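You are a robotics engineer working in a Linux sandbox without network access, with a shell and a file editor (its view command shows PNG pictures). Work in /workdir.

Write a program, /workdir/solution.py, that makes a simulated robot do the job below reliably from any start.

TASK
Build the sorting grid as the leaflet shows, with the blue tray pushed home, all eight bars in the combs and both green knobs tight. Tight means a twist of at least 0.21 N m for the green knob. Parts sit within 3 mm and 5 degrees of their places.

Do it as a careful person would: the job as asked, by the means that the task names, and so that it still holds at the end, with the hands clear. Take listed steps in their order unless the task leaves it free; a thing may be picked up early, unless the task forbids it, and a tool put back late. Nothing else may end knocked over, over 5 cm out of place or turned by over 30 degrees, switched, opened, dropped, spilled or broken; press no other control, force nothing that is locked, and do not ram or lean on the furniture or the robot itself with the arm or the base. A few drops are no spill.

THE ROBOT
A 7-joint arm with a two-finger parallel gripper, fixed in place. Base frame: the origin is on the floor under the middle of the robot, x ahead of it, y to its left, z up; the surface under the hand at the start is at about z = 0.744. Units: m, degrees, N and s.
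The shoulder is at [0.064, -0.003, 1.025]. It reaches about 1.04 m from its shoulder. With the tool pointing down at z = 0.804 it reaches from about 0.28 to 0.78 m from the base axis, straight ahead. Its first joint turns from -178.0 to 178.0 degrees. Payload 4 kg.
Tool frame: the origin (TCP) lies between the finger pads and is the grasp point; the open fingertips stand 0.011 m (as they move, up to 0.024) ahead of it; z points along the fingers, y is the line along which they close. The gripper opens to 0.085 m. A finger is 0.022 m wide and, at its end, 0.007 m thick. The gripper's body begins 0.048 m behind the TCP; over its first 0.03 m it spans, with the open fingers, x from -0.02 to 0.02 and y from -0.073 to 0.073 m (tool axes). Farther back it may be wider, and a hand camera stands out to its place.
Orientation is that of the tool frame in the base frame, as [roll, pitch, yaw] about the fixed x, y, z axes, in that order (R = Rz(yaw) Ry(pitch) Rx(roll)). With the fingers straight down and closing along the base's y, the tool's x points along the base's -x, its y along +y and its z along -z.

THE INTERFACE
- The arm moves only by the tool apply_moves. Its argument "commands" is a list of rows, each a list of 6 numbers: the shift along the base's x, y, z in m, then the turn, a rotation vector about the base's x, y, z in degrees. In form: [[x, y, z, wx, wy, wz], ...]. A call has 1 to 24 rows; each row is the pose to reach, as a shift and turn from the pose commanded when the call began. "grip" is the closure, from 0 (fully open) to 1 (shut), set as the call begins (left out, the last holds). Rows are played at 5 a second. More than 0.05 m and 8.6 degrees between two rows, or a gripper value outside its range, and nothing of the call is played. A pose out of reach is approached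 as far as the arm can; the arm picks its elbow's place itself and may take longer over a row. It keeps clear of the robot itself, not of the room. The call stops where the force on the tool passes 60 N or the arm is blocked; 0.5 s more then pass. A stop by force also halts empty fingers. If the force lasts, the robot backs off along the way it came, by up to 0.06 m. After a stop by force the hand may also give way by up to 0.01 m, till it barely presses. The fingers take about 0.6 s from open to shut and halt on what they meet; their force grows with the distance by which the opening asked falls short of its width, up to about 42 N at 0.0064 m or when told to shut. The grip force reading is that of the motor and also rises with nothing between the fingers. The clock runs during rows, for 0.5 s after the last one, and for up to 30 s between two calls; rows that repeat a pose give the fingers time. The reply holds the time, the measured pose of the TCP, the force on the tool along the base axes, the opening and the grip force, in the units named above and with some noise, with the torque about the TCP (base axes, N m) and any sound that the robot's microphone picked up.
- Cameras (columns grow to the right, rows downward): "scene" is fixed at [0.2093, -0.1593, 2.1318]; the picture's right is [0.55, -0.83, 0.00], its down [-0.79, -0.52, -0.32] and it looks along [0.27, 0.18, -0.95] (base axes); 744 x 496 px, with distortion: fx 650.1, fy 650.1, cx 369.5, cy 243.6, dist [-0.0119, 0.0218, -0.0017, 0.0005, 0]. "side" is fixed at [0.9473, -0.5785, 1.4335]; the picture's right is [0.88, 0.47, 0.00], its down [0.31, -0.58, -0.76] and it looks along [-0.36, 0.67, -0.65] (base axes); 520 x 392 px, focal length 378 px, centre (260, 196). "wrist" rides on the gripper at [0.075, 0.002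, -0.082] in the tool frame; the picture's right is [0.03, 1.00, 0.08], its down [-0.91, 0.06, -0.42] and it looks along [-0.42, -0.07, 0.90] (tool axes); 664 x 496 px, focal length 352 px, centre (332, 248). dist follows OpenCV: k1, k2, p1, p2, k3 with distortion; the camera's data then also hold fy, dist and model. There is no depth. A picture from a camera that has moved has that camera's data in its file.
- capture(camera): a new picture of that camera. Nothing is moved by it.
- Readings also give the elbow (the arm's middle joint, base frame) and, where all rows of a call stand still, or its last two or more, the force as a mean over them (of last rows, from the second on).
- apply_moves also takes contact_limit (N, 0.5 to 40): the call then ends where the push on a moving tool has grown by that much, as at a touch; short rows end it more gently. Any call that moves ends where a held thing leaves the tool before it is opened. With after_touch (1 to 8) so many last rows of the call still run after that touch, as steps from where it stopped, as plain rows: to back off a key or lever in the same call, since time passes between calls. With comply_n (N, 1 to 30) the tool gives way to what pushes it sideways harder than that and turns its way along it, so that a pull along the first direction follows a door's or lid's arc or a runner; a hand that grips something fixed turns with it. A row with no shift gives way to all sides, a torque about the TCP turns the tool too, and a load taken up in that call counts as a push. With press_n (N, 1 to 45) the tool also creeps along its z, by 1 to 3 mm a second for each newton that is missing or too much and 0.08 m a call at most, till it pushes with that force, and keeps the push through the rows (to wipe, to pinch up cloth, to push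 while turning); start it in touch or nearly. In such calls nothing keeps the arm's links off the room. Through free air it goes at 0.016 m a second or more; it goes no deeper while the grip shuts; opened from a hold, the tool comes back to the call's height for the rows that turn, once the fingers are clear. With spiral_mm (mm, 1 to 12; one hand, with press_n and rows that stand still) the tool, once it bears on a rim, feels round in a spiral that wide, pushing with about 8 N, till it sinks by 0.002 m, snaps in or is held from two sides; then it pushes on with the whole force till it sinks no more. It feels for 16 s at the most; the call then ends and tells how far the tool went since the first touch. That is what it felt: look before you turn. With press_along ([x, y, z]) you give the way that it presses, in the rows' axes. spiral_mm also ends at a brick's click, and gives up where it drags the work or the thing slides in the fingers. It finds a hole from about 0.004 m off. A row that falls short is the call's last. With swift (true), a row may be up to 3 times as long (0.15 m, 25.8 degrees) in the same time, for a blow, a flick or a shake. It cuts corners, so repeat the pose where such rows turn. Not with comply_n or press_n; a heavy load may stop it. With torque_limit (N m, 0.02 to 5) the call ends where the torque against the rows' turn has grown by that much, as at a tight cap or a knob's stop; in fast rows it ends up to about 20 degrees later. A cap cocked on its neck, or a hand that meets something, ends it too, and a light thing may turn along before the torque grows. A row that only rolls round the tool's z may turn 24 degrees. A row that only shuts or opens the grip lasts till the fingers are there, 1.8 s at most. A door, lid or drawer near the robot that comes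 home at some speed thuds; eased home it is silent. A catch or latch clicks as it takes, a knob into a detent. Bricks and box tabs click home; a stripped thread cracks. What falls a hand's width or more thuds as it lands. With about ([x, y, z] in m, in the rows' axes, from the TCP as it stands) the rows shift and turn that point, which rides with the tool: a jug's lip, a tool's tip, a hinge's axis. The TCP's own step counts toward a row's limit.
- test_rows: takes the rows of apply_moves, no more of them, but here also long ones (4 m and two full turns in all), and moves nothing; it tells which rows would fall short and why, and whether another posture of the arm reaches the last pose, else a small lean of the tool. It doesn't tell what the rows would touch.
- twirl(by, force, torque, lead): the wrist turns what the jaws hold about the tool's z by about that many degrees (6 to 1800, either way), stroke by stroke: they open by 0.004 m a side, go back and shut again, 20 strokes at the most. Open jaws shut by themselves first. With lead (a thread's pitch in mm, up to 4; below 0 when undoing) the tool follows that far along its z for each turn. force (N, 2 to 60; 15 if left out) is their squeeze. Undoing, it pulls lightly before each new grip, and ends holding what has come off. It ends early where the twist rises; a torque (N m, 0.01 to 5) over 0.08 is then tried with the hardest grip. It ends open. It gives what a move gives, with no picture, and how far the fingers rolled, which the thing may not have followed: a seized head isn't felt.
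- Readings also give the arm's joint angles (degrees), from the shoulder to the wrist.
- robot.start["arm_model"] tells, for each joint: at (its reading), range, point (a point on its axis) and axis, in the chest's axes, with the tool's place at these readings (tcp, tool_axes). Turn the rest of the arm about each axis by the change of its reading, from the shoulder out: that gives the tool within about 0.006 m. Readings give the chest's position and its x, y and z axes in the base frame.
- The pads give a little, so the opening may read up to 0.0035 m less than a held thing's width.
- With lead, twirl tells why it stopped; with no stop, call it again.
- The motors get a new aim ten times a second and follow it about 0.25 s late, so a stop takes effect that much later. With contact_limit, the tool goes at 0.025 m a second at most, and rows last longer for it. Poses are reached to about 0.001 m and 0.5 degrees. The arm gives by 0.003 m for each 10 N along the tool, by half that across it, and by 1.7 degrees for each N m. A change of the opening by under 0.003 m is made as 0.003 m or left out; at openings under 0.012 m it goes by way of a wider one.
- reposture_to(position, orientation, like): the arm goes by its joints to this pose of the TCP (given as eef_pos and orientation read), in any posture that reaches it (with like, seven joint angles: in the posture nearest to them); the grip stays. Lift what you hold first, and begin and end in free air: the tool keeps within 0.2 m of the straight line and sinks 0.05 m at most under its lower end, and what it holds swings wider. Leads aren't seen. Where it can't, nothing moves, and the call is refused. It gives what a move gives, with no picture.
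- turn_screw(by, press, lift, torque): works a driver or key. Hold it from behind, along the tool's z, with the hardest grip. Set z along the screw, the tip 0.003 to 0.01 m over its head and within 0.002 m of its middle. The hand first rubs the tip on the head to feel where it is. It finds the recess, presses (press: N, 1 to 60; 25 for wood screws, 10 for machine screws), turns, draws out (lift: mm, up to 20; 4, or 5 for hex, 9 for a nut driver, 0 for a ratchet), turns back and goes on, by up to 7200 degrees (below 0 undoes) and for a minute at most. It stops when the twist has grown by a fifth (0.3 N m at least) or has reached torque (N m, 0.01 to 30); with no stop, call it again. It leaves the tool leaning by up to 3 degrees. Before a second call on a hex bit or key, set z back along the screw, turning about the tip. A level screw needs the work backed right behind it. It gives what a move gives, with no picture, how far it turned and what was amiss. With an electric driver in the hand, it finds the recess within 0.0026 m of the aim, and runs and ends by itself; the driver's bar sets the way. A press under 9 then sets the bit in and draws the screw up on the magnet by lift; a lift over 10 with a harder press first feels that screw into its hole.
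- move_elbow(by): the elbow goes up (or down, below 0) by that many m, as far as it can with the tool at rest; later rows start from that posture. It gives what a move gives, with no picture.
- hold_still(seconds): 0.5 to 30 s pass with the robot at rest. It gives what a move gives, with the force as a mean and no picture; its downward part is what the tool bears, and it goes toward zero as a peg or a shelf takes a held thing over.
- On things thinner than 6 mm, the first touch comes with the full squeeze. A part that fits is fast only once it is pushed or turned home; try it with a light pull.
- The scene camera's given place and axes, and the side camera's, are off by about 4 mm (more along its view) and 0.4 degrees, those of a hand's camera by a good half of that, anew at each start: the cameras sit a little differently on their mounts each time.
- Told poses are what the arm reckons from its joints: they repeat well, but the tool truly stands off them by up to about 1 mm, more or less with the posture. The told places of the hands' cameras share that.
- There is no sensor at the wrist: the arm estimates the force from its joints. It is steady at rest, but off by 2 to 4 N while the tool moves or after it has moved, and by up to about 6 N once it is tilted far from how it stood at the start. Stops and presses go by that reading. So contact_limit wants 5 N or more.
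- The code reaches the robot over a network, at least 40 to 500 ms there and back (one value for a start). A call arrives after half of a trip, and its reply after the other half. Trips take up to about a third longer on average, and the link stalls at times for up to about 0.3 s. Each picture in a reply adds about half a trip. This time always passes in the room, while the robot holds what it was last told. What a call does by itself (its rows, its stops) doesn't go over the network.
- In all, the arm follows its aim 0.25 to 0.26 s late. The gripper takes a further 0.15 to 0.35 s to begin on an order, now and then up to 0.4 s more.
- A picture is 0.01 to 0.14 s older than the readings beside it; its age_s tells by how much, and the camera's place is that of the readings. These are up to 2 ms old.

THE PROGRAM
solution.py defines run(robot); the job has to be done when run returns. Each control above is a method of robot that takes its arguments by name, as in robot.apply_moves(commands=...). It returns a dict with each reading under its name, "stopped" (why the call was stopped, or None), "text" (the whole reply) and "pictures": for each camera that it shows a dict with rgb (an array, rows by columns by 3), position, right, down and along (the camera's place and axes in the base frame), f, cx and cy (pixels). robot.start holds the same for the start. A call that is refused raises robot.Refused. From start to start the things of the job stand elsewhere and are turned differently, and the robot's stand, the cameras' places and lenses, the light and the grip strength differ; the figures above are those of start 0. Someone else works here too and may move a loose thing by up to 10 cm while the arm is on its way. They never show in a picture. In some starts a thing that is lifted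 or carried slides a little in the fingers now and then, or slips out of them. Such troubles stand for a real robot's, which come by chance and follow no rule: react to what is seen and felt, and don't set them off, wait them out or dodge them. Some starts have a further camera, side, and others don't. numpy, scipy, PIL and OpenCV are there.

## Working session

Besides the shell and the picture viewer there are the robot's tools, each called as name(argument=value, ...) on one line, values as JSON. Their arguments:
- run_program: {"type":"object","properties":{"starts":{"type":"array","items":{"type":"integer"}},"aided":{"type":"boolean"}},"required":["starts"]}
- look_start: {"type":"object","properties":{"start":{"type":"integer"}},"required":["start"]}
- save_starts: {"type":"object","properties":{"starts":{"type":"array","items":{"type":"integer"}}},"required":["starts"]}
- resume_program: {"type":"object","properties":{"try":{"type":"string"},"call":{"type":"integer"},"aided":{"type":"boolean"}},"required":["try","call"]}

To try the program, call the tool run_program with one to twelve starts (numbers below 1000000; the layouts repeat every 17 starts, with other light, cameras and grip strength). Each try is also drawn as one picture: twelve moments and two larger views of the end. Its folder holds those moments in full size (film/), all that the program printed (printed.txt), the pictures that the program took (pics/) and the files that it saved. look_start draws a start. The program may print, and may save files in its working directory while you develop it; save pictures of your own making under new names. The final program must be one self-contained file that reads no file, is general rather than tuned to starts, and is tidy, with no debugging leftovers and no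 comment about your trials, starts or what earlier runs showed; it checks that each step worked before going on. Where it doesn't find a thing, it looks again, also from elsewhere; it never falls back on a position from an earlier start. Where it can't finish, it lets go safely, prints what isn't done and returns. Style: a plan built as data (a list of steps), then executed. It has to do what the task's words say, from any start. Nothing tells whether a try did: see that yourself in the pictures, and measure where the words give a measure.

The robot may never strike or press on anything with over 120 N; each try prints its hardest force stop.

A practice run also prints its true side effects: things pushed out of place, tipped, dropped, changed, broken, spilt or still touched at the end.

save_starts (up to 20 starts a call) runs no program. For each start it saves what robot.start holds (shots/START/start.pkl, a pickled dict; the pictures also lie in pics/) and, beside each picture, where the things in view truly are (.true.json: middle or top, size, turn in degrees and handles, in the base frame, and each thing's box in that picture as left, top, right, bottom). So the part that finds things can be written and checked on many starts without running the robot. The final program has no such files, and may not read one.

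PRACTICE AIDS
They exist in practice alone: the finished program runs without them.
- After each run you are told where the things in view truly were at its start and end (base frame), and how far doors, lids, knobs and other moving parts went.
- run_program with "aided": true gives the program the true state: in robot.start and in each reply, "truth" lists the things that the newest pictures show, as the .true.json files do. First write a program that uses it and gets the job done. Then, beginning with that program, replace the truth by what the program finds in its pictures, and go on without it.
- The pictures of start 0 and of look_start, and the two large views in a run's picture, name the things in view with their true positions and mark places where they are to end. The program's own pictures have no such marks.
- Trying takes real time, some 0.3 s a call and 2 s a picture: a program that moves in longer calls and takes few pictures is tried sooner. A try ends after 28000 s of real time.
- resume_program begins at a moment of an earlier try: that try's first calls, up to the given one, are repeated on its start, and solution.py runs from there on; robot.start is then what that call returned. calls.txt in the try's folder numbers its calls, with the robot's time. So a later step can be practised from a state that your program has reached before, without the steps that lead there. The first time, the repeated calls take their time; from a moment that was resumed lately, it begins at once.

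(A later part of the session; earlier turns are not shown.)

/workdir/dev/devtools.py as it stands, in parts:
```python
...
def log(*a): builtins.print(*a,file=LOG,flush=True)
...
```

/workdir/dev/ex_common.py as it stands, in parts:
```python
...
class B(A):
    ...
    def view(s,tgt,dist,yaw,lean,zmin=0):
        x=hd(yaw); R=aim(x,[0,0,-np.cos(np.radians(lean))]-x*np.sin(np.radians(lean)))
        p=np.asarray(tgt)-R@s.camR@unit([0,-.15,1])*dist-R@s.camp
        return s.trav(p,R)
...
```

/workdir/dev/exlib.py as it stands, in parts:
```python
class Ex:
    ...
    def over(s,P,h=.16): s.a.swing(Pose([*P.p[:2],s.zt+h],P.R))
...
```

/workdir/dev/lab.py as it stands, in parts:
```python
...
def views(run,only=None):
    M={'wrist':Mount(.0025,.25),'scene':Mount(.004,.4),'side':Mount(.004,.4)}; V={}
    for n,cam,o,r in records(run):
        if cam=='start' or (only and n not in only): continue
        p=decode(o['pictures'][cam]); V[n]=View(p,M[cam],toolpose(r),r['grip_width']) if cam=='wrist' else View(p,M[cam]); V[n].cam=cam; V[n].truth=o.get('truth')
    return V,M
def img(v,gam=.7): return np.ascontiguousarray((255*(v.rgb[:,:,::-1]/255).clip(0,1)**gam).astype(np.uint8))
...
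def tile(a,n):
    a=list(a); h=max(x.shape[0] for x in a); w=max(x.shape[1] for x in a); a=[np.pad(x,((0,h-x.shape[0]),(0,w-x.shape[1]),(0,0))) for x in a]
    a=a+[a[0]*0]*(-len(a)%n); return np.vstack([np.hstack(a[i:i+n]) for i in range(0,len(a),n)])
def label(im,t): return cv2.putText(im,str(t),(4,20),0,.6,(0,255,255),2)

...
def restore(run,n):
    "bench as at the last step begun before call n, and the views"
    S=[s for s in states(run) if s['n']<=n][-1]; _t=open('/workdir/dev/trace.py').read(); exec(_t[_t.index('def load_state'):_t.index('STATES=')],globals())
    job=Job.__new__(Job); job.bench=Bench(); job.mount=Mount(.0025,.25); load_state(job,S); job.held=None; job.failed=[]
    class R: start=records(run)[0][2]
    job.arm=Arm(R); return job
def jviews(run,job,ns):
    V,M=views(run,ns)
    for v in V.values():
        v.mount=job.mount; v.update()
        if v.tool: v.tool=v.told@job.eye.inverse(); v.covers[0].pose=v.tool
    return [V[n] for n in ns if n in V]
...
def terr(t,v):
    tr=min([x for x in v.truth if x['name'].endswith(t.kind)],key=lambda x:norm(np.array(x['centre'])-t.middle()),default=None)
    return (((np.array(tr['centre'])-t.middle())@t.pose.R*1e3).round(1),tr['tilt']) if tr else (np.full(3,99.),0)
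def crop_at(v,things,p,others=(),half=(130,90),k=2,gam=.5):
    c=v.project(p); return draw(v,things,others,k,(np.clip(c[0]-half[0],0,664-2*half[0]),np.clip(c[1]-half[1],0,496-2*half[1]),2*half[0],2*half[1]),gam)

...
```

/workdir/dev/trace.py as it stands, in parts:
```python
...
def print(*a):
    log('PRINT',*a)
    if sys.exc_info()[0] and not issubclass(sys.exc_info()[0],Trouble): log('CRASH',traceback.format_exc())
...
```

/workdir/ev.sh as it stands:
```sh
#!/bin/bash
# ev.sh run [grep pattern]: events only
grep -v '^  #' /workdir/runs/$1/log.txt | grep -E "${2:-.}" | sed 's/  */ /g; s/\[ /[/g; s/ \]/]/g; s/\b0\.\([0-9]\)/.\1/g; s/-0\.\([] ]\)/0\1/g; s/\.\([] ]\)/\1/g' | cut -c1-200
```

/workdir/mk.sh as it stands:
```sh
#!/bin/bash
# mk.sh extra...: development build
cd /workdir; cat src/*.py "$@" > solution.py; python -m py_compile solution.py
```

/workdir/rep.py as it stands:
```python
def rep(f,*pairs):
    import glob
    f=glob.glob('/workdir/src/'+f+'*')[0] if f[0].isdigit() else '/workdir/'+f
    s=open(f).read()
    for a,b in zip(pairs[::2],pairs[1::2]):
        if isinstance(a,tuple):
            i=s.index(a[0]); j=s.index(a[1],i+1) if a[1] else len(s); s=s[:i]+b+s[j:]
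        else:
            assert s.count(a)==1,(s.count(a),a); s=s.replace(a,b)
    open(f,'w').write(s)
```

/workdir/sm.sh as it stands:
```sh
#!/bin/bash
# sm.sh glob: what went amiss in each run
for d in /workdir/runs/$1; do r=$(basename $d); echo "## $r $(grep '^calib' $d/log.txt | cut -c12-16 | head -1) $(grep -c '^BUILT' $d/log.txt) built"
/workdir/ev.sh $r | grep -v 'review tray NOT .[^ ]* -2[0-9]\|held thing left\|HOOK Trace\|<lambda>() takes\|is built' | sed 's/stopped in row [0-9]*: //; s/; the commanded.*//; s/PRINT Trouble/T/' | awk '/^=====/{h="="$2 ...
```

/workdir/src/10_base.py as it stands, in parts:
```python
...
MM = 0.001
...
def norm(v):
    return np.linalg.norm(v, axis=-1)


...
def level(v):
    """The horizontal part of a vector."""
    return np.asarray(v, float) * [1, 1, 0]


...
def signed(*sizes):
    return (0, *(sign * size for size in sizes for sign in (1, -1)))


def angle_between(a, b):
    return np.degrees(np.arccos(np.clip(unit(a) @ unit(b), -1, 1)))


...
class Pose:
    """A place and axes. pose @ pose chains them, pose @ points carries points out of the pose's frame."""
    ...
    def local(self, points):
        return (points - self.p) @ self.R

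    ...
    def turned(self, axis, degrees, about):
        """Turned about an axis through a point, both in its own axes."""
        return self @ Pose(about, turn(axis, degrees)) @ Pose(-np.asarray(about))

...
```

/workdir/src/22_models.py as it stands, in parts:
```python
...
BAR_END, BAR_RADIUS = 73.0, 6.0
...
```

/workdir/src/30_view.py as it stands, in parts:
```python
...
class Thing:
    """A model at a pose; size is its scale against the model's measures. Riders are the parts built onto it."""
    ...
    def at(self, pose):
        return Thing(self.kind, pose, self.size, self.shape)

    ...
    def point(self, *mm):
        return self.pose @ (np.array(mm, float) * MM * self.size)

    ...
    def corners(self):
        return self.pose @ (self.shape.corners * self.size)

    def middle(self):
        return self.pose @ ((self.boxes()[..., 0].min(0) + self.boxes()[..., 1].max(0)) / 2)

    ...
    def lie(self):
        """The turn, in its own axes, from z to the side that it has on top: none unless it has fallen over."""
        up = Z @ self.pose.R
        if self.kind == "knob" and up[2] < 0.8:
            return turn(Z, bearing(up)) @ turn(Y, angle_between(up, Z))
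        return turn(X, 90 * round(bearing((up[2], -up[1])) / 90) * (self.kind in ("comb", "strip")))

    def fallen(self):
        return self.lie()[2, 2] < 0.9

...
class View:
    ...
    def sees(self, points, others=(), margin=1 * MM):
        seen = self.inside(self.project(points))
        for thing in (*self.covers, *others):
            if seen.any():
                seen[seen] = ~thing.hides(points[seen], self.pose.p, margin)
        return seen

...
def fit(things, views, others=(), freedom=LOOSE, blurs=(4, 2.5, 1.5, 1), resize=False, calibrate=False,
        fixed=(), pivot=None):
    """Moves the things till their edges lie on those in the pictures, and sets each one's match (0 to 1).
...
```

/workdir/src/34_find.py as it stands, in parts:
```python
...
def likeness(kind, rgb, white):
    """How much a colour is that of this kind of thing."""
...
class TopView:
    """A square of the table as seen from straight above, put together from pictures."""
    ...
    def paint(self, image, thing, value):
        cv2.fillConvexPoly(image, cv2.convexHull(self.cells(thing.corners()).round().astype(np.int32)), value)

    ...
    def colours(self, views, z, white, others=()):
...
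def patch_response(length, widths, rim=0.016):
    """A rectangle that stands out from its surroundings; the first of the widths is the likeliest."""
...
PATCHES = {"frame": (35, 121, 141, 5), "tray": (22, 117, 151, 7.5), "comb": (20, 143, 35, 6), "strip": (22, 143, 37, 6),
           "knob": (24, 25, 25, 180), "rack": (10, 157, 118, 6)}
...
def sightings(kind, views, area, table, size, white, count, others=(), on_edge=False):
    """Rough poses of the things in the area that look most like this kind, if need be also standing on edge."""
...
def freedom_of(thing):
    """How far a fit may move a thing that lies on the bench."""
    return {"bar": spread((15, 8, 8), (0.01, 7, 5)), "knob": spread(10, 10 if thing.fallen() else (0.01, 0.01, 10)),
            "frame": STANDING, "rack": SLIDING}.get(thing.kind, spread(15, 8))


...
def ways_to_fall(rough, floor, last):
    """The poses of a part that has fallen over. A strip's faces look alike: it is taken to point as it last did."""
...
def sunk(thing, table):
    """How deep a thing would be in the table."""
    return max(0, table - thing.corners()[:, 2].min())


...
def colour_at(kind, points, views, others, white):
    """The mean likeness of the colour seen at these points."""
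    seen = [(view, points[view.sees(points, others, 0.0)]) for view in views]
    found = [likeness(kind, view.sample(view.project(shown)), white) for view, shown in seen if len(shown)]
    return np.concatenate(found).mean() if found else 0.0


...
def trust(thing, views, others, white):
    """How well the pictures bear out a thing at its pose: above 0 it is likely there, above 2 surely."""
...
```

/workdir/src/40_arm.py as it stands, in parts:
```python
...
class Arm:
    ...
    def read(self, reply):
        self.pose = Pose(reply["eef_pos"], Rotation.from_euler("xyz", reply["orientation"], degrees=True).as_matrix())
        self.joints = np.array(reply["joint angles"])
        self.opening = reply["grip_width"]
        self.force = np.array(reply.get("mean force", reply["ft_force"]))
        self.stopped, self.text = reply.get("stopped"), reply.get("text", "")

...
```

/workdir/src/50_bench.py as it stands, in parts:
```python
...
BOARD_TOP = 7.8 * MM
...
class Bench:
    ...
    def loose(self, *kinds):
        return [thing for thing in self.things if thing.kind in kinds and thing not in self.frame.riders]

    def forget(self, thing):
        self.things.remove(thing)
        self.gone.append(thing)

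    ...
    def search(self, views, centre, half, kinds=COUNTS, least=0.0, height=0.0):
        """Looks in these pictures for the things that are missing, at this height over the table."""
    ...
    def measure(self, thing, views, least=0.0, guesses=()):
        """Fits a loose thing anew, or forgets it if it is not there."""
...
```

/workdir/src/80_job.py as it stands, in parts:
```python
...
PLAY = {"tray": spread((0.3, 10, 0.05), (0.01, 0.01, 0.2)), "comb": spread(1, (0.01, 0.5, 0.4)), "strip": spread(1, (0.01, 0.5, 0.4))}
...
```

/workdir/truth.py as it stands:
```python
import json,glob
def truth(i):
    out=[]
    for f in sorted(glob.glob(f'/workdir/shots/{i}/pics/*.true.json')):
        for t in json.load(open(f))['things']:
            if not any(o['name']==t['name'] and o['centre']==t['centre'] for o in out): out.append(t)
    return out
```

```bash
cd /workdir; for s in 102 103 104 105; do ./sm.sh "025_start$s" 105 90 | uniq | grep -v '^SET ASIDE' | head -34; done
```

```text
## 025_start102 0.946 14 built
=put on the right comb
T: FORCED comb
=put on the left comb
+found comb(694,100,17.1|44)t6.8 FALLEN179 err[-.1 .6 .2] tilt180
measure comb(694,99,17.4|44)t6.3 FALLEN178 ok [-.2 .4 -.3 1.5 0 0] err[.1 .4 .3] tilt180
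grasp NONE comb(694,99,17.4|44)t6.3 FALLEN178 cpu4.0
grasp NONE comb(723,127,17.4|44)t6.3 FALLEN178 cpu4.3
grasp comb cost 18.0 open 49 tips [56 7 8] pitch -14 roll -0 INDIRECT r .70 cpu3.6
SHOVE comb(694,99,17.4|44)t6.3 FALLEN178 [-55.33 -53.55 0] cpu15.7
measure comb(635,57,18.2|36)t5.3 FALLEN172 ok [-1.8 -10.7 -.4 6.1 .9 8] err[-.4 0 .4] tilt180
parking comb(563,37,62.6|-20)t0.0 tilt 67 hold 137 cpu0.9
+found comb(538,50,.3|-28)t5.9 err[.4 -.6 .2]
=lay in bar 1 #238
measure bar(749,104,13.6|31)t-8.3 GONE [-2.5 .5 8.1 0 .6 .1] err[5.6 -31.4 -7.9] tilt21
+found bar(770,80,5.9|41)t3.9 err[.1 .1 -.3] tilt21
T: the bar slipped out of the fingers
=lay in bar 2 #288
pick FAILED
measure bar(380,393,5.8|41)t-1.7 GONE [1.2 9.3 -3.8 0 -2.9 .8] err[54 0 -.2] tilt7
+found bar(421,429,5.8|41)t4.2 err[-.6 -.2 -.2] tilt7
=lay in bar 4 #357
grasp bar cost 21.7 open 27 tips [35 0 2] pitch 35 roll 0 SWIVEL -20 r .85 cpu1.0
pick FAILED
=lay in bar 8 #491
+found bar(769,81,5.5|41)t3.4 err[.1 -.7 .2] tilt9
pick FAILED
=put on the right clamp
T: FORCED strip
+found strip(714,84,.7|-124)t5.9 err[-.5 .5 -.3] tilt180
=tighten the right knob #620
T: FORCED knob
=tighten the left knob #679
T: no loose knob is to be seen
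## 025_start103 1.075 15 built
=put on the right comb
T: FORCED comb
=put on the left comb
+found comb(618,263,12.7|57)t4.6 FALLEN90 err[.3 -.5 -.2] tilt90
measure comb(618,263,12.1|56)t3.4 FALLEN90 ok [0 -.6 .2 .1 -.1 .4] err[.3 .1 -.3] tilt90
pick FAILED
measure comb(618,263,12.2|57)t4.0 FALLEN90 ok [-.2 .1 -.2 .1 .1 -.4] err[.4 .1 -.2] tilt90
parking comb(450,213,12.5|168)t0.0 tilt 33 hold 91 cpu0.8
+found comb(453,225,1.2|167)t4.8 err[0 -.1 .1]
=lay in bar 1 #224
pick FAILED
=put on the right clamp
T: FORCED strip
=put on the left clamp
+found strip(597,196,5.2|-113)t5.2 err[-.4 -.4 -.8] tilt172
=tighten the right knob #542
T: FORCED knob
+found knob(265,339,14.4|-67)t8.1 FALLEN47 err[.1 -.2 .9] tilt47
=tighten the left knob #600
measure knob(266,339,15.2|-67)t5.9 FALLEN46 ok [-.1 .8 .3 -.1 .4 .2] err[.1 -1 .5] tilt47
parking knob(358,291,-.0|-160)t0.0 tilt 0 hold 5 cpu0.4
T: FORCED knob
+found knob(280,463,3.5|-16)t4.2 FALLEN38 err[.2 .3 7.8] tilt142
measure knob(280,463,3.2|-45)t3.8 FALLEN38 ok [0 -.1 -.3 .3 0 -35.5] err[-.2 .5 8] tilt142
measure knob(462,417,82.5|-126)t-8.3 GONE [-2.5 -9.5 2 0 0 4.6] err[-11.3 55.7 -6.1] tilt156
+found knob(518,416,22.4|2)t1.8 err[-9.8 19.4 54.5] tilt156
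review knob NOT [-2.5 -9.5 2 0 0 4.6]
measure knob(530,421,35.5|-39)t-.8 FALLEN86 GONE [11.1 12.3 8.3 49.1 -39.8 -16.7] err[6.1 49.5 24.7] tilt
+found knob(500,393,14.7|138)t1.2 FALLEN74 err[-3.8 67.9 18.6] tilt156
measure knob(514,406,11.5|-41)t-.7 FALLEN82 GONE [-2.2 -8.3 17.6 -14.3 -174.3 -37.2] err[13.7 73.3 9] til
+found knob(508,403,56.1|-40)t4.8 FALLEN102 err[13.6 30.5 -14] tilt156
measure knob(508,393,32.6|-104)t-3.1 FALLEN53 GONE [5.1 -21.8 12.8 -42.4 -61.6 -24.6] err[-8.8 46.7 17.2]
+found knob(510,411,35.4|-59)t1.1 FALLEN96 err[18.3 52.1 -11] tilt156
## 025_start104 1.004 15 built
=put on the right comb
T: FORCED comb
=put on the left comb
+found comb(474,-284,12.6|48)t4.0 err[-.6 -.3 -.6] tilt9
=lay in bar 1 #196
measure bar(525,-252,14.8|171)t-7.2 GONE [1.7 -.9 9.1 0 -1.3 -.2] err[-2.2 43.9 -8] tilt45
+found bar(527,-326,7.9|1)t2.2 err[-2.3 -1.3 -1.2] tilt70
=lay in bar 8 #398
measure bar(545,-298,6.3|-8)t-.7 GONE [4.8 .6 0 0 -.4 -.6] err[-24.9 -1.7 .3] tilt45
+found bar(520,-295,6.5|172)t2.4 err[-.5 1.4 .3] tilt45
=put on the right clamp
T: FORCED strip
+found strip(510,-270,.8|152)t5.8 err[-.1 .2 .1] tilt180
=put on the left clamp
T: the strip slipped out of the fingers
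+found strip(512,-270,.8|152)t6.0 err[-.4 .9 .2] tilt180
=tighten the right knob #531
T: FORCED knob
=tighten the left knob #589
+found knob(312,-191,-.5|-10)t6.7 err[-.1 .3 .9]
T: FORCED knob
T: no loose knob is to be seen
+found knob(375,-249,22.4|19)t3.0 FALLEN177 err[-.7 .5 1.4] tilt180
measure knob(373,-249,22.7|-18)t2.8 FALLEN176 ok [-1.6 -1.2 -.1 -1.8 7.5 37] err[.2 .9 1.7] tilt180
parking knob(424,-301,13.8|-111)t0.0 FALLEN86 tilt 86 hold 131 cpu0.5
+found knob(425,-301,15.5|-117)t3.5 FALLEN88 err[-.2 -.2 .1] tilt90
measure knob(424,-301,12.6|-115)t2.8 FALLEN88 ok [.6 -2.9 .5 .5 1.3 9.2] err[-.6 3 -.5] tilt90
parking knob(381,-264,-.0|94)t0.0 tilt 0 hold 44 cpu0.8
## 025_start105 0.971 15 built
=put on the right comb
T: FORCED comb
=put on the left comb
+found comb(662,228,33.3|48)t1.1 FALLEN67 err[-1.6 5.7 -21.7] tilt154
measure comb(655,233,11.3|-134)t0.3 FALLEN60 GONE [1.2 23.5 -.9 .4 -10.3 175.4] err[1.9 4.6 -19.5] tilt15
+found comb(661,229,20.6|31)t4.0 FALLEN155 err[-.5 -.9 -.5] tilt154
measure comb(660,229,19.9|31)t4.0 FALLEN155 ok [-.3 -.1 .7 .1 0 0] err[-.2 -.8 -1.2] tilt154
grasp NONE comb(660,229,19.9|31)t4.0 FALLEN155 cpu3.6
grasp comb cost 22.1 open 50 tips [56 7 9] pitch -7 roll 0 INDIRECT r .68 cpu3.0
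grasp NONE comb(626,208,19.9|31)t4.0 FALLEN155 cpu4.5
grasp comb cost 19.4 open 50 tips [42 7 8] pitch -14 roll 4 INDIRECT r .71 cpu2.7
SHOVE comb(660,229,19.9|31)t4.0 FALLEN155 [65.97 39.71 0] cpu11.1
measure comb(720,267,17.8|41)t-1.5 FALLEN105 ok [.6 -1.6 1.6 -49.7 7.5 -7.2] err[.7 -16.4 -8.7] tilt180
measure bar(736,183,19.7|140)t-2.4 GONE [-1 -1.1 -1.2 0 -.7 .1] err[-34.6 -.4 2.4] tilt9
+found bar(764,160,19.6|139)t3.6 err[1.3 -.4 2.6] tilt9
parking bar(502,127,5.2|46)t0.0 tilt 0 hold 3 cpu0.6
measure comb(722,268,22.7|43)t-1.3 FALLEN105 GONE [2.3 4.9 -.7 .3 .8 -4.5] err[-.5 -21.4 -7.9] tilt180
+found comb(716,271,13.3|44)t3.8 FALLEN175 err[.4 -3.6 -4.2] tilt180
measure comb(714,273,17.2|42)t5.4 FALLEN180 ok [.6 -2.3 -3.9 .7 -4.7 2.5] err[.7 -1.2 -.4] tilt180
parking comb(444,211,71.3|-74)t0.0 FALLEN106 tilt 106 hold 151 cpu0.9
+found comb(429,262,16.6|-72)t7.9 FALLEN180 err[-1.1 .7 -.9] tilt180
measure comb(428,261,17.5|-72)t7.3 FALLEN179 ok [0 .6 -.9 .9 0 0] err[-1.1 .2 -.1] tilt180
parking comb(429,253,64.3|136)t0.0 tilt 68 hold 138 cpu0.9
+found comb(410,270,-.1|137)t5.3 err[.5 -.1 1]
=lay in bar 8 #497
T: the bar slipped out of the fingers
+found bar(551,-7,12.8|154)t6.5 err[.2 -1.8 1.4] tilt24
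=put on the right clamp
T: FORCED strip
=put on the left clamp
+found strip(650,162,5.3|50)t5.9 err[1.1 1.2 1.4] tilt12
=tighten the right knob #634
T: FORCED knob
```

```bash
cd /workdir && for s in 106 107; do ./sm.sh "025_start$s" 105 90 | uniq | grep -v '^SET ASIDE' | head -26; done; cat > /tmp/a.py <<'EOF'
exec(open('/workdir/dev/lab.py').read())
out=[]
def before(run,pat,k=2):
    L=open(f'/workdir/runs/{run}/log.txt').read(); m=re.search(pat,L); return [int(x) for x in re.findall(r'# (\d+) capture',L[:m.start()])][-k:]
for run,pat,c,h,k in (('025_start104',r'measure strip\(5[01].*tilt180',[.51,-.27,.74],110,1),('025_start103',r'measure knob\(280,463',[.28,.463,.77],45,2),('025_start102',r'no loose knob',[.475,.247,.757],45,21)):
    ns=before(run,pat,k); V,M=views(run,ns); c=np.array(c); ns=sorted([n for n in ns if V[n].sees(c[None])[0]],key=lambda n:norm(V[n].pose.p-c))[:2]; print(run,ns)
    for n in ns: out.append(label(crop_at(V[n],[],c,half=(h,h),k=135/h,gam=.7),n))
cv2.imwrite('v/a.png',tile(out,5))
EOF
python /tmp/a.py; sed -n '/^def before/,/^for/p' /tmp/a.py | head -2 >> dev/lab.py
```

```text
## 025_start106 1.053 10 built
=put on the right comb
T: FORCED comb
=put on the left comb
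+found comb(553,394,19.4|-122)t4.3 FALLEN180 err[-1.3 .5 .6] tilt180
measure comb(553,395,19.6|-122)t2.4 FALLEN179 ok [-.2 .2 -.2 .3 .1 0] err[-1 .4 .8] tilt180
grasp comb cost 20.0 open 53 tips [-61 8 9] pitch -14 roll 0 INDIRECT r .63 cpu4.9
parking comb(505,146,74.2|-8)t0.0 FALLEN121 tilt 121 hold 166 cpu0.8
+found comb(530,134,19.6|-12)t6.7 FALLEN179 err[.1 -1.7 .9] tilt180
measure comb(531,135,19.4|-12)t6.6 FALLEN180 ok [.5 -.8 .2 -.7 .4 -.2] err[-.5 -1.1 .7] tilt180
parking comb(520,133,74.2|138)t0.0 tilt 80 hold 138 cpu0.7
+found comb(554,101,1.0|133)t5.3 err[.6 -.9 -.3]
=lay in bar 8 #442
measure bar(568,216,64.6|136)t-4.0 GONE [-1.7 3.6 .6 -.2 -6.1 -2.8] err[2.8 -21.5 -1.3] tilt81
+found bar(577,214,16.0|135)t0.3 err[11.3 -15.7 47.5] tilt81
review bar NOT [-1.7 3.6 .6 -.2 -6.1 -2.8]
measure bar(577,214,23.0|135)t-11.7 GONE [.1 0 7 0 0 0] err[11.3 -15.7 40.5] tilt81
T: the bar is no longer there
+found bar(549,227,15.8|145)t0.1 err[4.2 -8.8 37.5] tilt66
measure bar(547,223,24.8|150)t-6.8 GONE [-1.7 3.9 8.9 -.4 -2.5 4.4] err[6.2 -13.3 28.3] tilt66
+found bar(562,229,14.1|136)t1.0 err[22.1 3 36.4] tilt66
measure bar(562,229,14.1|136)t-9.0 GONE [0 0 0 0 0 0] err[22.1 3 36.4] tilt66
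+found bar(596,193,27.5|137)t-1.9 
measure bar(595,192,30.3|136)t-3.4 GONE [1.7 1.4 2.4 -.3 -2.3 -1] err[46.8 -19.9 19.4] tilt81
+found bar(590,198,28.5|137)t-1.3 
measure bar(588,201,33.0|137)t-3.2 GONE [5 .1 3.2 .1 -4.2 .3] err[35.9 -19.4 19] tilt81
## 025_start107 1.066 12 built
=put on the right comb
T: FORCED comb
=put on the left comb
+found comb(595,-96,22.1|84)t4.6 FALLEN92 err[-91.6 27.7 -86]
measure comb(603,-97,28.0|-96)t-1.9 FALLEN93 GONE [-.2 6.3 8 -.3 -1.6 179.7] err[91.9 -35.7 -94.2]
+found comb(593,-106,21.2|84)t3.5 FALLEN93 err[-81.2 27.3 -86.2]
measure comb(609,-122,23.2|84)t-7.0 FALLEN50 GONE [-14 3.1 16.6 -143.3 .6 -.2] err[-67.5 22.4 84.9]
+found comb(528,-224,19.4|177)t0.9 FALLEN79 err[23.5 22.3 40.7]
measure comb(523,-206,19.2|-6)t-1.2 FALLEN91 GONE [5.9 -4.1 17.4 10.9 176.9 14.2] err[-45.2 -6.9 -2.5] ti
+found comb(479,-199,12.8|-6)t1.8 FALLEN90 err[-.6 -1.1 -.5] tilt90
measure comb(478,-200,15.2|-7)t2.7 FALLEN91 ok [-.2 2.4 .8 .4 -1 2.6] err[0 -3.5 -1.3] tilt90
parking comb(354,-141,17.5|111)t0.0 FALLEN46 tilt 46 hold 91 cpu0.8
+found comb(374,-143,.8|109)t5.2 err[-.2 0 -.1]
=put on the right clamp
T: FORCED strip
=put on the left clamp
+found strip(509,-235,7.2|-175)t2.5 err[-.7 1.2 2.4] tilt141
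grasp NONE strip(509,-236,6.7|-175)t1.8 cpu9.3
SHOVE strip(509,-236,6.7|-175)t1.8 None cpu3.9
T: the hand can't get at the strip
grasp NONE strip(509,-236,6.7|-175)t1.8 cpu9.4
SHOVE strip(509,-236,6.7|-175)t1.8 None cpu4.2
T: the hand can't get at the strip
grasp NONE strip(509,-236,6.3|-175)t1.6 cpu9.4
SHOVE strip(509,-236,6.3|-175)t1.6 None cpu4.0
025_start104 [487]
025_start103 [658, 655]
025_start102 [686, 688]
```

View /workdir/v/a.png

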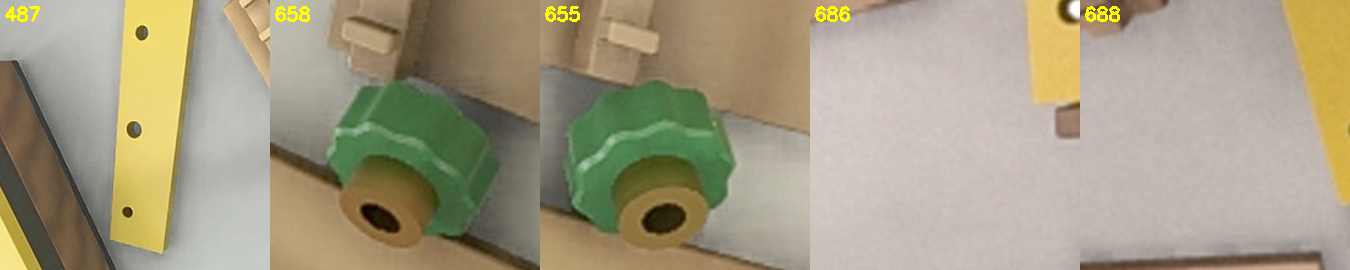

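```bash
cd /workdir && ./ev.sh 025_start102 | awk '/tighten the left knob/{f=1} f' | grep -v '^frame' | cut -c1-120 | head -16; echo; ./ev.sh 025_start106 | awk '/lay in bar 8/{f=1} f' | cut -c1-120 | head -12; cat > /tmp/a.py <<'EOF'
exec(open('/workdir/dev/lab.py').read())
out=[]
for run,pat,c,h,k in (('025_start106',r'measure bar\(568,216',[.568,.216,.8],130,3),('025_start107',r'grasp NONE strip',[.51,-.236,.76],130,2)):
    ns=before(run,pat,k); V,M=views(run,ns); c=np.array(c)
    for n in ns: out.append(label(crop_at(V[n],[],c,half=(h,h),k=135/h,gam=.7) if len(out) else cv2.resize(img(V[n])[:,84:-84],(270,270),interpolation=cv2.INTER_AREA),n))
cv2.imwrite('v/a.png',tile(out,5))
run='025_start102'; V,M=views(run,list(range(630,760)))
print({tuple(t['centre'])+(t['tilt'],):n for n in V for t in V[n].truth if 'knob' in t['name']})
EOF
python /tmp/a.py
```

```text
===== tighten the left knob #679 t1569/1476
PRINT Trouble: no loose knob is to be seen
+found knob(466,182,20.8|9)t3.2 FALLEN177 err[-.2 .4 1.5] tilt180
measure knob(464,182,20.3|45)t2.9 FALLEN176 ok [-2.2 .1 .7 -1.8 6.8 -35.8] err[.3 .7 1] tilt180
grasp knob cost 9.4 open 43 tips [1 8 9] pitch 41 roll 4 r .44 cpu1.0
gauge knob [-.1 -3.1 .2 9.8 -.6 .7] m0.55 err[.2 4.2 0] tilt180
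parking knob(474,247,12.2|-52)t0.0 FALLEN84 tilt 84 hold 129 cpu0.5
let go knob [-148.1 -84.4 21.5]
SET ASIDE
+found knob(469,242,5.5|128)t6.3 FALLEN53 err[.3 .7 1.2] tilt52
measure knob(469,241,5.6|130)t6.7 FALLEN52 ok [-.4 .2 0 -.8 .9 .7] err[.5 .4 1.3] tilt52
grasp NONE knob(469,241,5.6|130)t6.7 FALLEN52 cpu0.3
PRINT Trouble: the hand can't get at the knob
measure knob(469,241,5.4|130)t7.2 FALLEN52 ok [-.1 -.2 0 -.1 .2 .4] err[.6 .6 1.3] tilt52
grasp NONE knob(469,241,5.4|130)t7.2 FALLEN52 cpu0.4
PRINT Trouble: the hand can't get at the knob

===== lay in bar 8 #442 t833/749
measure bar(447,432,18.3|160)t1.2 ok [6.5 0 -.5 -.1 -4.4 -1.2] err[35.2 -1.4 .6] tilt63
grasp bar cost .7 open 26 tips [0 0 -5] pitch 0 roll -0 r .58 cpu0.1
gauge bar [1.8 0 .2 0 -3.1 -.2] m0.43 err[33.1 -.3 -1.3] tilt63
gauge bar [-2.5 0 1 0 -.2 -.1] m0.72 err[35 -.5 -3.1] tilt63
sight frame [.1 0 0 .1] m0.71 err[.2 -.9 -1.1]
gauge bar [-2.2 0 1.4 0 .5 -.1] m0.64 err[1.4 -18.6 -23.4] tilt81
sight frame [.2 .1 0 .1] m0.60 err[0 -1 -1.1]
let go bar [.1 59.4 71.1]
frame [-.2 -.1 .2 -.2] m0.68 err[.3 -.9 -1.3]
measure bar(568,216,64.6|136)t-4.0 GONE [-1.7 3.6 .6 -.2 -6.1 -2.8] err[2.8 -21.5 -1.3] tilt81
+found bar(577,214,16.0|135)t0.3 err[11.3 -15.7 47.5] tilt81
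{(0.38, 0.119, 0.804, 0): 634, (0.543, -0.064, 0.754, 0): 655, (0.465, 0.182, 0.754, 180): 743, (0.544, -0.063, 0.804, 0): 661, (0.674, 0.123, 0.87, 0): 663, (0.675, 0.122, 0.839, 0): 665, (0.674, 0.122, 0.826, 0): 758, (0.464, 0.182, 0.804, 180): 749, (0.475, 0.247, 0.757, 52): 758}
```

View /workdir/v/a.png

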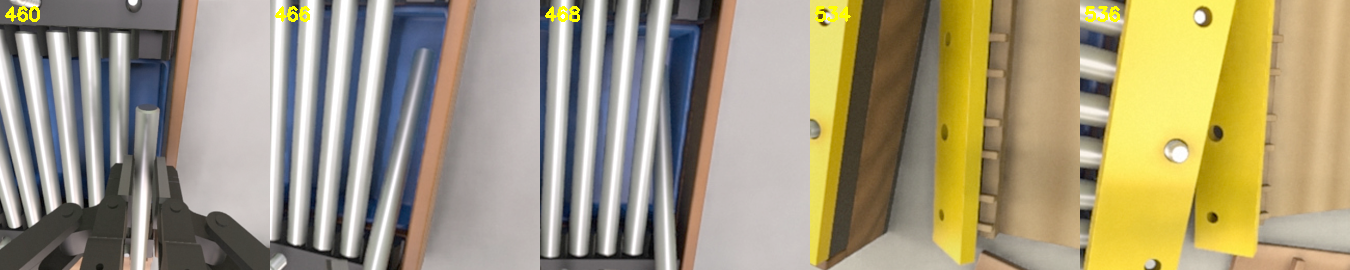

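```bash
cd /workdir && cat > /tmp/e.py <<'EOF'
import sys; sys.path.insert(0,'/workdir')
from rep import rep
rep('34',('def ways_to_fall','    turned = ['),'''def ways_to_fall(rough, floor):
    """The poses of a part that may have fallen over."""
    turns = {"knob": [*itertools.product(range(0, 360, 30), (52, 90, 135)), *itertools.product((0, 12, 24), (0, 180))],
             "comb": itertools.product((0, 180), range(0, 360, 45)), "strip": itertools.product([0], range(0, 360, 45))}.get(rough.kind, ())
''',
'''def best_fit(rough, poses, views, others, table, freedom=None):
    """Fits a thing from each of these poses, and returns the best."""
    tried = [rough.at(pose) for pose in poses]
''','''def inverted(knob, views, white):
    """How much the colours say that a knob's brass hub and its green top are the other way round."""
    above = [view for view in views if knob.pose.local(view.pose.p)[2] > 0]
    hub, top = (colour_at("knob", knob.point(0, 0, z)[None], seen, hiding, white) for z, seen, hiding in ((-1, views, [knob]), (20, above, [])))
    return 1 - top if above else hub


def best_fit(rough, poses, views, bench, freedom=None):
    """Fits a thing from each of these poses, and returns the best."""
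    tried, table = [rough.at(pose) for pose in poses], bench.table
    others = [other for other in bench.things if other is not rough]
''',
'''views, [other for other in others if other is not rough], freedom_of''','''views, others, freedom_of''',
'''thing.match - 25 * sunk(thing, table) - 0.04 * thing.fallen())''','''thing.match - 25 * sunk(thing, table) - 0.04 * thing.fallen()
               - (0.3 * inverted(thing, views, bench.white) if thing.kind == "knob" else 0))''')
rep('80','views, bench.things, bench.table, PLAY','views, bench, PLAY')
rep('50',('    def lost(','    def search('),'''    def lost(self, kind):
        """The thing of this kind that last went from its place, if any."""
        return next((thing for thing in self.gone[::-1] if thing.kind == kind), None)

    def falls(self, thing, floor):
        """The poses that a part may also have, once one of its kind is lost."""
        return ways_to_fall(thing, floor) if self.lost(thing.kind) else []

    def tell_faces(self, strip):
        """A strip's faces look alike. One that fell still points as it did, and may thus lie on its back."""
        lost = self.lost("strip")
        if (strip.pose.x @ lost.pose.x if lost and lost.trust > 1 else strip.pose.z[2]) < 0:
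            strip.pose = strip.pose.turned(Y, 180, strip.pose.local(strip.middle()))

''','''self.falls(rough, floor), shown, self.things, self.table)
''','''self.falls(rough, floor), shown, self)
                    if kind == "strip":
                        self.tell_faces(thing)
''',
'''views, self.things, self.table).pose
''','''views, self).pose
''','''            self.forget(thing)
        return thing.trust >= least
''','''            self.forget(thing)
        elif thing.kind == "bar" and thing.trust < 4 and least > -2.5:
            self.find_ends(thing, views)
        return thing.trust >= least

    def find_ends(self, bar, views):
        """A bar looks the same all along, so places along its own line are tried too."""
        others = [other for other in self.things if other is not bar]
        for shifted in [best_fit(bar, [bar.pose + shift * MM * bar.pose.x], views, self) for shift in signed(11, 22, 33, 44)[1:]]:
            shifted.trust = trust(shifted, views, others, self.white)
            if shifted.trust > bar.trust:
                bar.pose, bar.trust = shifted.pose, shifted.trust
''')
rep('60','''            return 0 if on_edge else max(0, angle_between(hold.z, -Z) - angle_between(thing.lie() @ Z, Z) + 42) / 3
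''','''            return 0 if on_edge else np.clip((angle_between(hold.z, -Z) - max(45, angle_between(thing.lie() @ Z, Z) - 42)) / 3, 0, 9)
''','''        for floor, tilt in itertools.product((0, BOARD_TOP), tilts):
''','''        if thing.kind != "knob":        # stood any steeper, it would fall back: then it is laid down as it lay
            tilts = sorted({tilt if tilt < 82 else 180 for tilt in tilts})
        for floor, tilt in itertools.product((0, BOARD_TOP), tilts):
''','distance_upper_bound=0.03)','distance_upper_bound=0.05)','- 20 * min(around, 0.025) + abs','- 20 * min(around, 0.025) - 8 * min(around, 0.045) + abs')
EOF
python /tmp/e.py; grep -n "best_fit(" dev/*.py | cut -c1-120
cat > /tmp/a.py <<'EOF'
exec(open('/workdir/dev/lab.py').read())
def d(t,b): return '%s tilt %.0f z %.1f m%.2f t%.1f'%((t.middle()*1e3).round(),angle_between(t.pose.z,Z),(t.corners()[:,2].min()-b.table)*1e3,t.match,t.trust)
run='025_start106'; ns=before(run,r'measure bar\(447,432'); job=restore(run,ns[0]); b=job.bench; V=jviews(run,job,ns); t=b.loose('bar')[0]
print(d(t,b),terr(t,V[0])); b.measure(t,V,.5); print(d(t,b),terr(t,V[0]))
run='025_start103'; ns=before(run,r'measure knob\(280,463',4); job=restore(run,ns[0]); b=job.bench; V=jviews(run,job,ns); c=np.array([.28,.463,.77])
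for t in b.loose('knob'): b.forget(t)
b.search(V[:2],c,.3,['knob'])
for t in b.loose('knob'): print(d(t,b)); b.measure(t,V[2:],.5,b.falls(t,b.table)); print(d(t,b))
for run,c in (('025_start102',[.465,.182,.754]),('025_start104',[.374,-.249,.744])):
  ns=before(run,'no loose knob',21); job=restore(run,ns[-1]); b=job.bench; c=np.array(c); b.gone=[Thing('knob',Pose())]
  for t in b.loose('knob'): b.things.remove(t)
  for n in (ns[:2],ns[4:]):
    V=jviews(run,job,n); A=TopView(c,.05); L=likeness('knob',A.colours(V,b.table+.024,b.white),b.white); print(n,[bool(v.sees(c[None])[0]) for v in V].count(True),patch_response(.024,[.024])(L.astype('f')).max(), [(t.pose.p*1e3).round() for t in sightings('knob',V,TopView(c,.64),b.table,b.size,b.white,6,b.things)])
    b.search(V,c,.64,['knob'],least=-9)
    for t in b.loose('knob'): print(d(t,b)); b.things.remove(t)
EOF
python /tmp/a.py
```

```text
dev/bardata.py:19:        t=best_fit(rough,[rough.pose] if rough is start else ways_to_lie(rough,shown,b.table),shown,ot
dev/t_bar.py:9:        r=t.at(t.pose.nudged(np.array([.002,.002,-.003,0,.02,.02]))); u=best_fit(r,[r.pose],V,O,b.table);
[453. 430. 759.] tilt 3 z 8.4 m0.00 t-0.4 (array([41.5, -2.1,  2.8]), 63)
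[415. 444. 763.] tilt 8 z 7.2 m0.00 t5.2 (array([ 0.1, -1.4,  0.7]), 63)
[272. 460. 764.] tilt 121 z 0.1 m0.46 t0.2
[271. 454. 767.] tilt 138 z 2.6 m0.46 t1.0
[679, 681] 2 0.34643024 [array([470., 177., 744.])]
[465. 182. 755.] tilt 177 z 0.6 m0.71 t2.4
[688, 690, 692, 694, 696, 698, 700, 702, 704, 707, 709, 712, 714, 716, 719, 721, 723] 11 0.08401108 [array([876., 327., 744.])]
[879. 331. 766.] tilt 155 z 6.8 m0.35 t-3.1
[620, 622] 2 0.6210843 [array([ 361., -262.,  734.])]
[ 377. -251.  741.] tilt 61 z -6.2 m0.74 t3.5
[628, 631, 633, 635, 637, 639, 641, 644, 646, 649, 651, 654, 656, 658, 660, 662, 664] 6 0.1235898 []
```

```bash
cd /workdir && cat > /tmp/e.py <<'EOF'
import sys; sys.path.insert(0,'/workdir')
from rep import rep
rep('34','''        fit([thing], views, others, freedom_of(thing) if freedom is None else freedom, blurs)
''','''        fit([thing], views, others, freedom_of(thing) if freedom is None else freedom, blurs)
        if thing.kind == "knob" and inverted(thing, views, bench.white) > 0.5:
            thing.pose = thing.pose.turned(X, 180, STAR * MM * thing.size)
            fit([thing], views, others, freedom_of(thing), blurs[1:])
            thing.match -= 0.3 * inverted(thing, views, bench.white)
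''','''thing.fallen()
               - (0.3 * inverted(thing, views, bench.white) if thing.kind == "knob" else 0))''','''thing.fallen())''',
'''    return [thing.pose + level(rough.middle() - thing.middle()) + (floor''','''    middle = STAR if rough.kind == "knob" else (0, 7.5, 6)
    return [thing.pose + level(rough.point(*middle) - thing.point(*middle)) + (floor''',
('        height, length, width, step = PATCHES[kind]\n','    found.sort('),'''        top, length, width, step = PATCHES[kind]
        built = [rider for other in others for rider in other.riders if rider.kind == kind]
        response = patch_response(length * MM * size, [width * MM * size] + [0.014] * fallen)
        middle = level(Thing(kind, Pose(), size).middle()) * (kind in ("comb", "strip"))
        for height in [top] + [12] * fallen:
            image = likeness(kind, area.colours(views, table + height * MM, white, built), white)
            for other in others if kind == "rack" else ():
                area.paint(image, other, 0.7 if other.kind == "bar" else 0.0)
            peaks = area.peaks(image, response, np.arange(0, 180, step), count, 0.15 if fallen else 0.25)
            found += [(score, pose @ Pose(table * Z - middle)) for score, pose in peaks]
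''','on_edge=False):','fallen=False):','if need be also standing on edge.','if need be also fallen over.')
rep('22','''BAR_END, BAR_RADIUS = 73.0, 6.0
''','''BAR_END, BAR_RADIUS = 73.0, 6.0
STAR = 15 * Z                                               # the middle of a knob's star
''')
EOF
python /tmp/e.py; sed -i 's/6,b.things)\])/6,b.things,True)])/' /tmp/a.py; python /tmp/a.py | cut -c1-170
```

```text
[453. 430. 759.] tilt 3 z 8.4 m0.00 t-0.4 (array([41.5, -2.1,  2.8]), 63)
[415. 444. 763.] tilt 8 z 7.2 m0.00 t5.2 (array([ 0.1, -1.4,  0.7]), 63)
[679, 681] 2 0.34643024 [array([468., 179., 744.])]
[465. 182. 755.] tilt 178 z 0.4 m0.55 t2.8
[688, 690, 692, 694, 696, 698, 700, 702, 704, 707, 709, 712, 714, 716, 719, 721, 723] 11 0.08401108 [array([880., 329., 744.]), array([462., 181., 744.])]
[465. 182. 755.] tilt 178 z 0.0 m0.76 t2.6
[620, 622] 2 0.6210843 [array([ 369., -254.,  734.])]
[ 374. -250.  747.] tilt 177 z 2.1 m0.82 t4.2
[628, 631, 633, 635, 637, 639, 641, 644, 646, 649, 651, 654, 656, 658, 660, 662, 664] 6 0.1235898 [array([ 373., -250.,  734.])]
[ 374. -250.  746.] tilt 178 z 0.5 m0.79 t2.9
```

```bash
cd /workdir && cat > /tmp/b.py <<'EOF'
exec(open('/workdir/dev/lab.py').read())
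def d(t,b): return '%s tilt %.0f z %.1f m%.2f t%.1f'%((t.middle()*1e3).round(),angle_between(t.pose.z,Z),(t.corners()[:,2].min()-b.table)*1e3,t.match,t.trust)
run='025_start103'; ns=before(run,r'measure knob\(280,463',4); job=restore(run,ns[0]); b=job.bench; V=jviews(run,job,ns); c=np.array([.28,.463,.77])
print([t for t in V[-1].truth if 'knob' in t['name']][0]['centre'])
for t in b.loose('knob'): b.forget(t)
print([t.pose.p*1e3 for t in sightings('knob',V[:2],TopView(c,.3),b.table,b.size,b.white,6,b.things,True)])
b.search(V[:2],c,.3,['knob'],least=-9); out=[]
for t in b.loose('knob'):
    print(d(t,b),inverted(t,V[:2],b.white)); out+=[crop_at(v,[t],t.middle(),half=(30,30),k=4,gam=.7) for v in V[:2]]
    b.measure(t,V[2:],-9,b.falls(t,b.table)); print(d(t,b),inverted(t,V[2:],b.white)); out+=[crop_at(v,[t],t.middle(),half=(40,40),k=3,gam=.7) for v in V[2:]]
cv2.imwrite('v/a.png',tile(out,4))
EOF
python /tmp/b.py
```

```text
[0.609, 0.288, 0.839]
[array([273.  , 466.  , 745.53])]
[273. 458. 769.] tilt 127 z 4.0 m0.45 t-0.3 0.0
[271. 454. 765.] tilt 142 z 1.9 m0.45 t1.7 0.0
```

View /workdir/v/a.png

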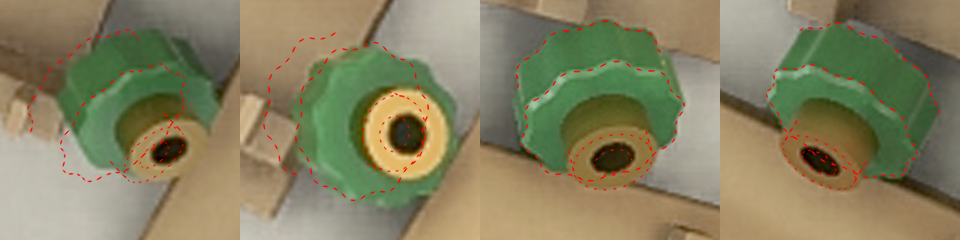

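```bash
cd /workdir && ./mk.sh dev/devtools.py dev/trace.py
```

```text
(no output)
```

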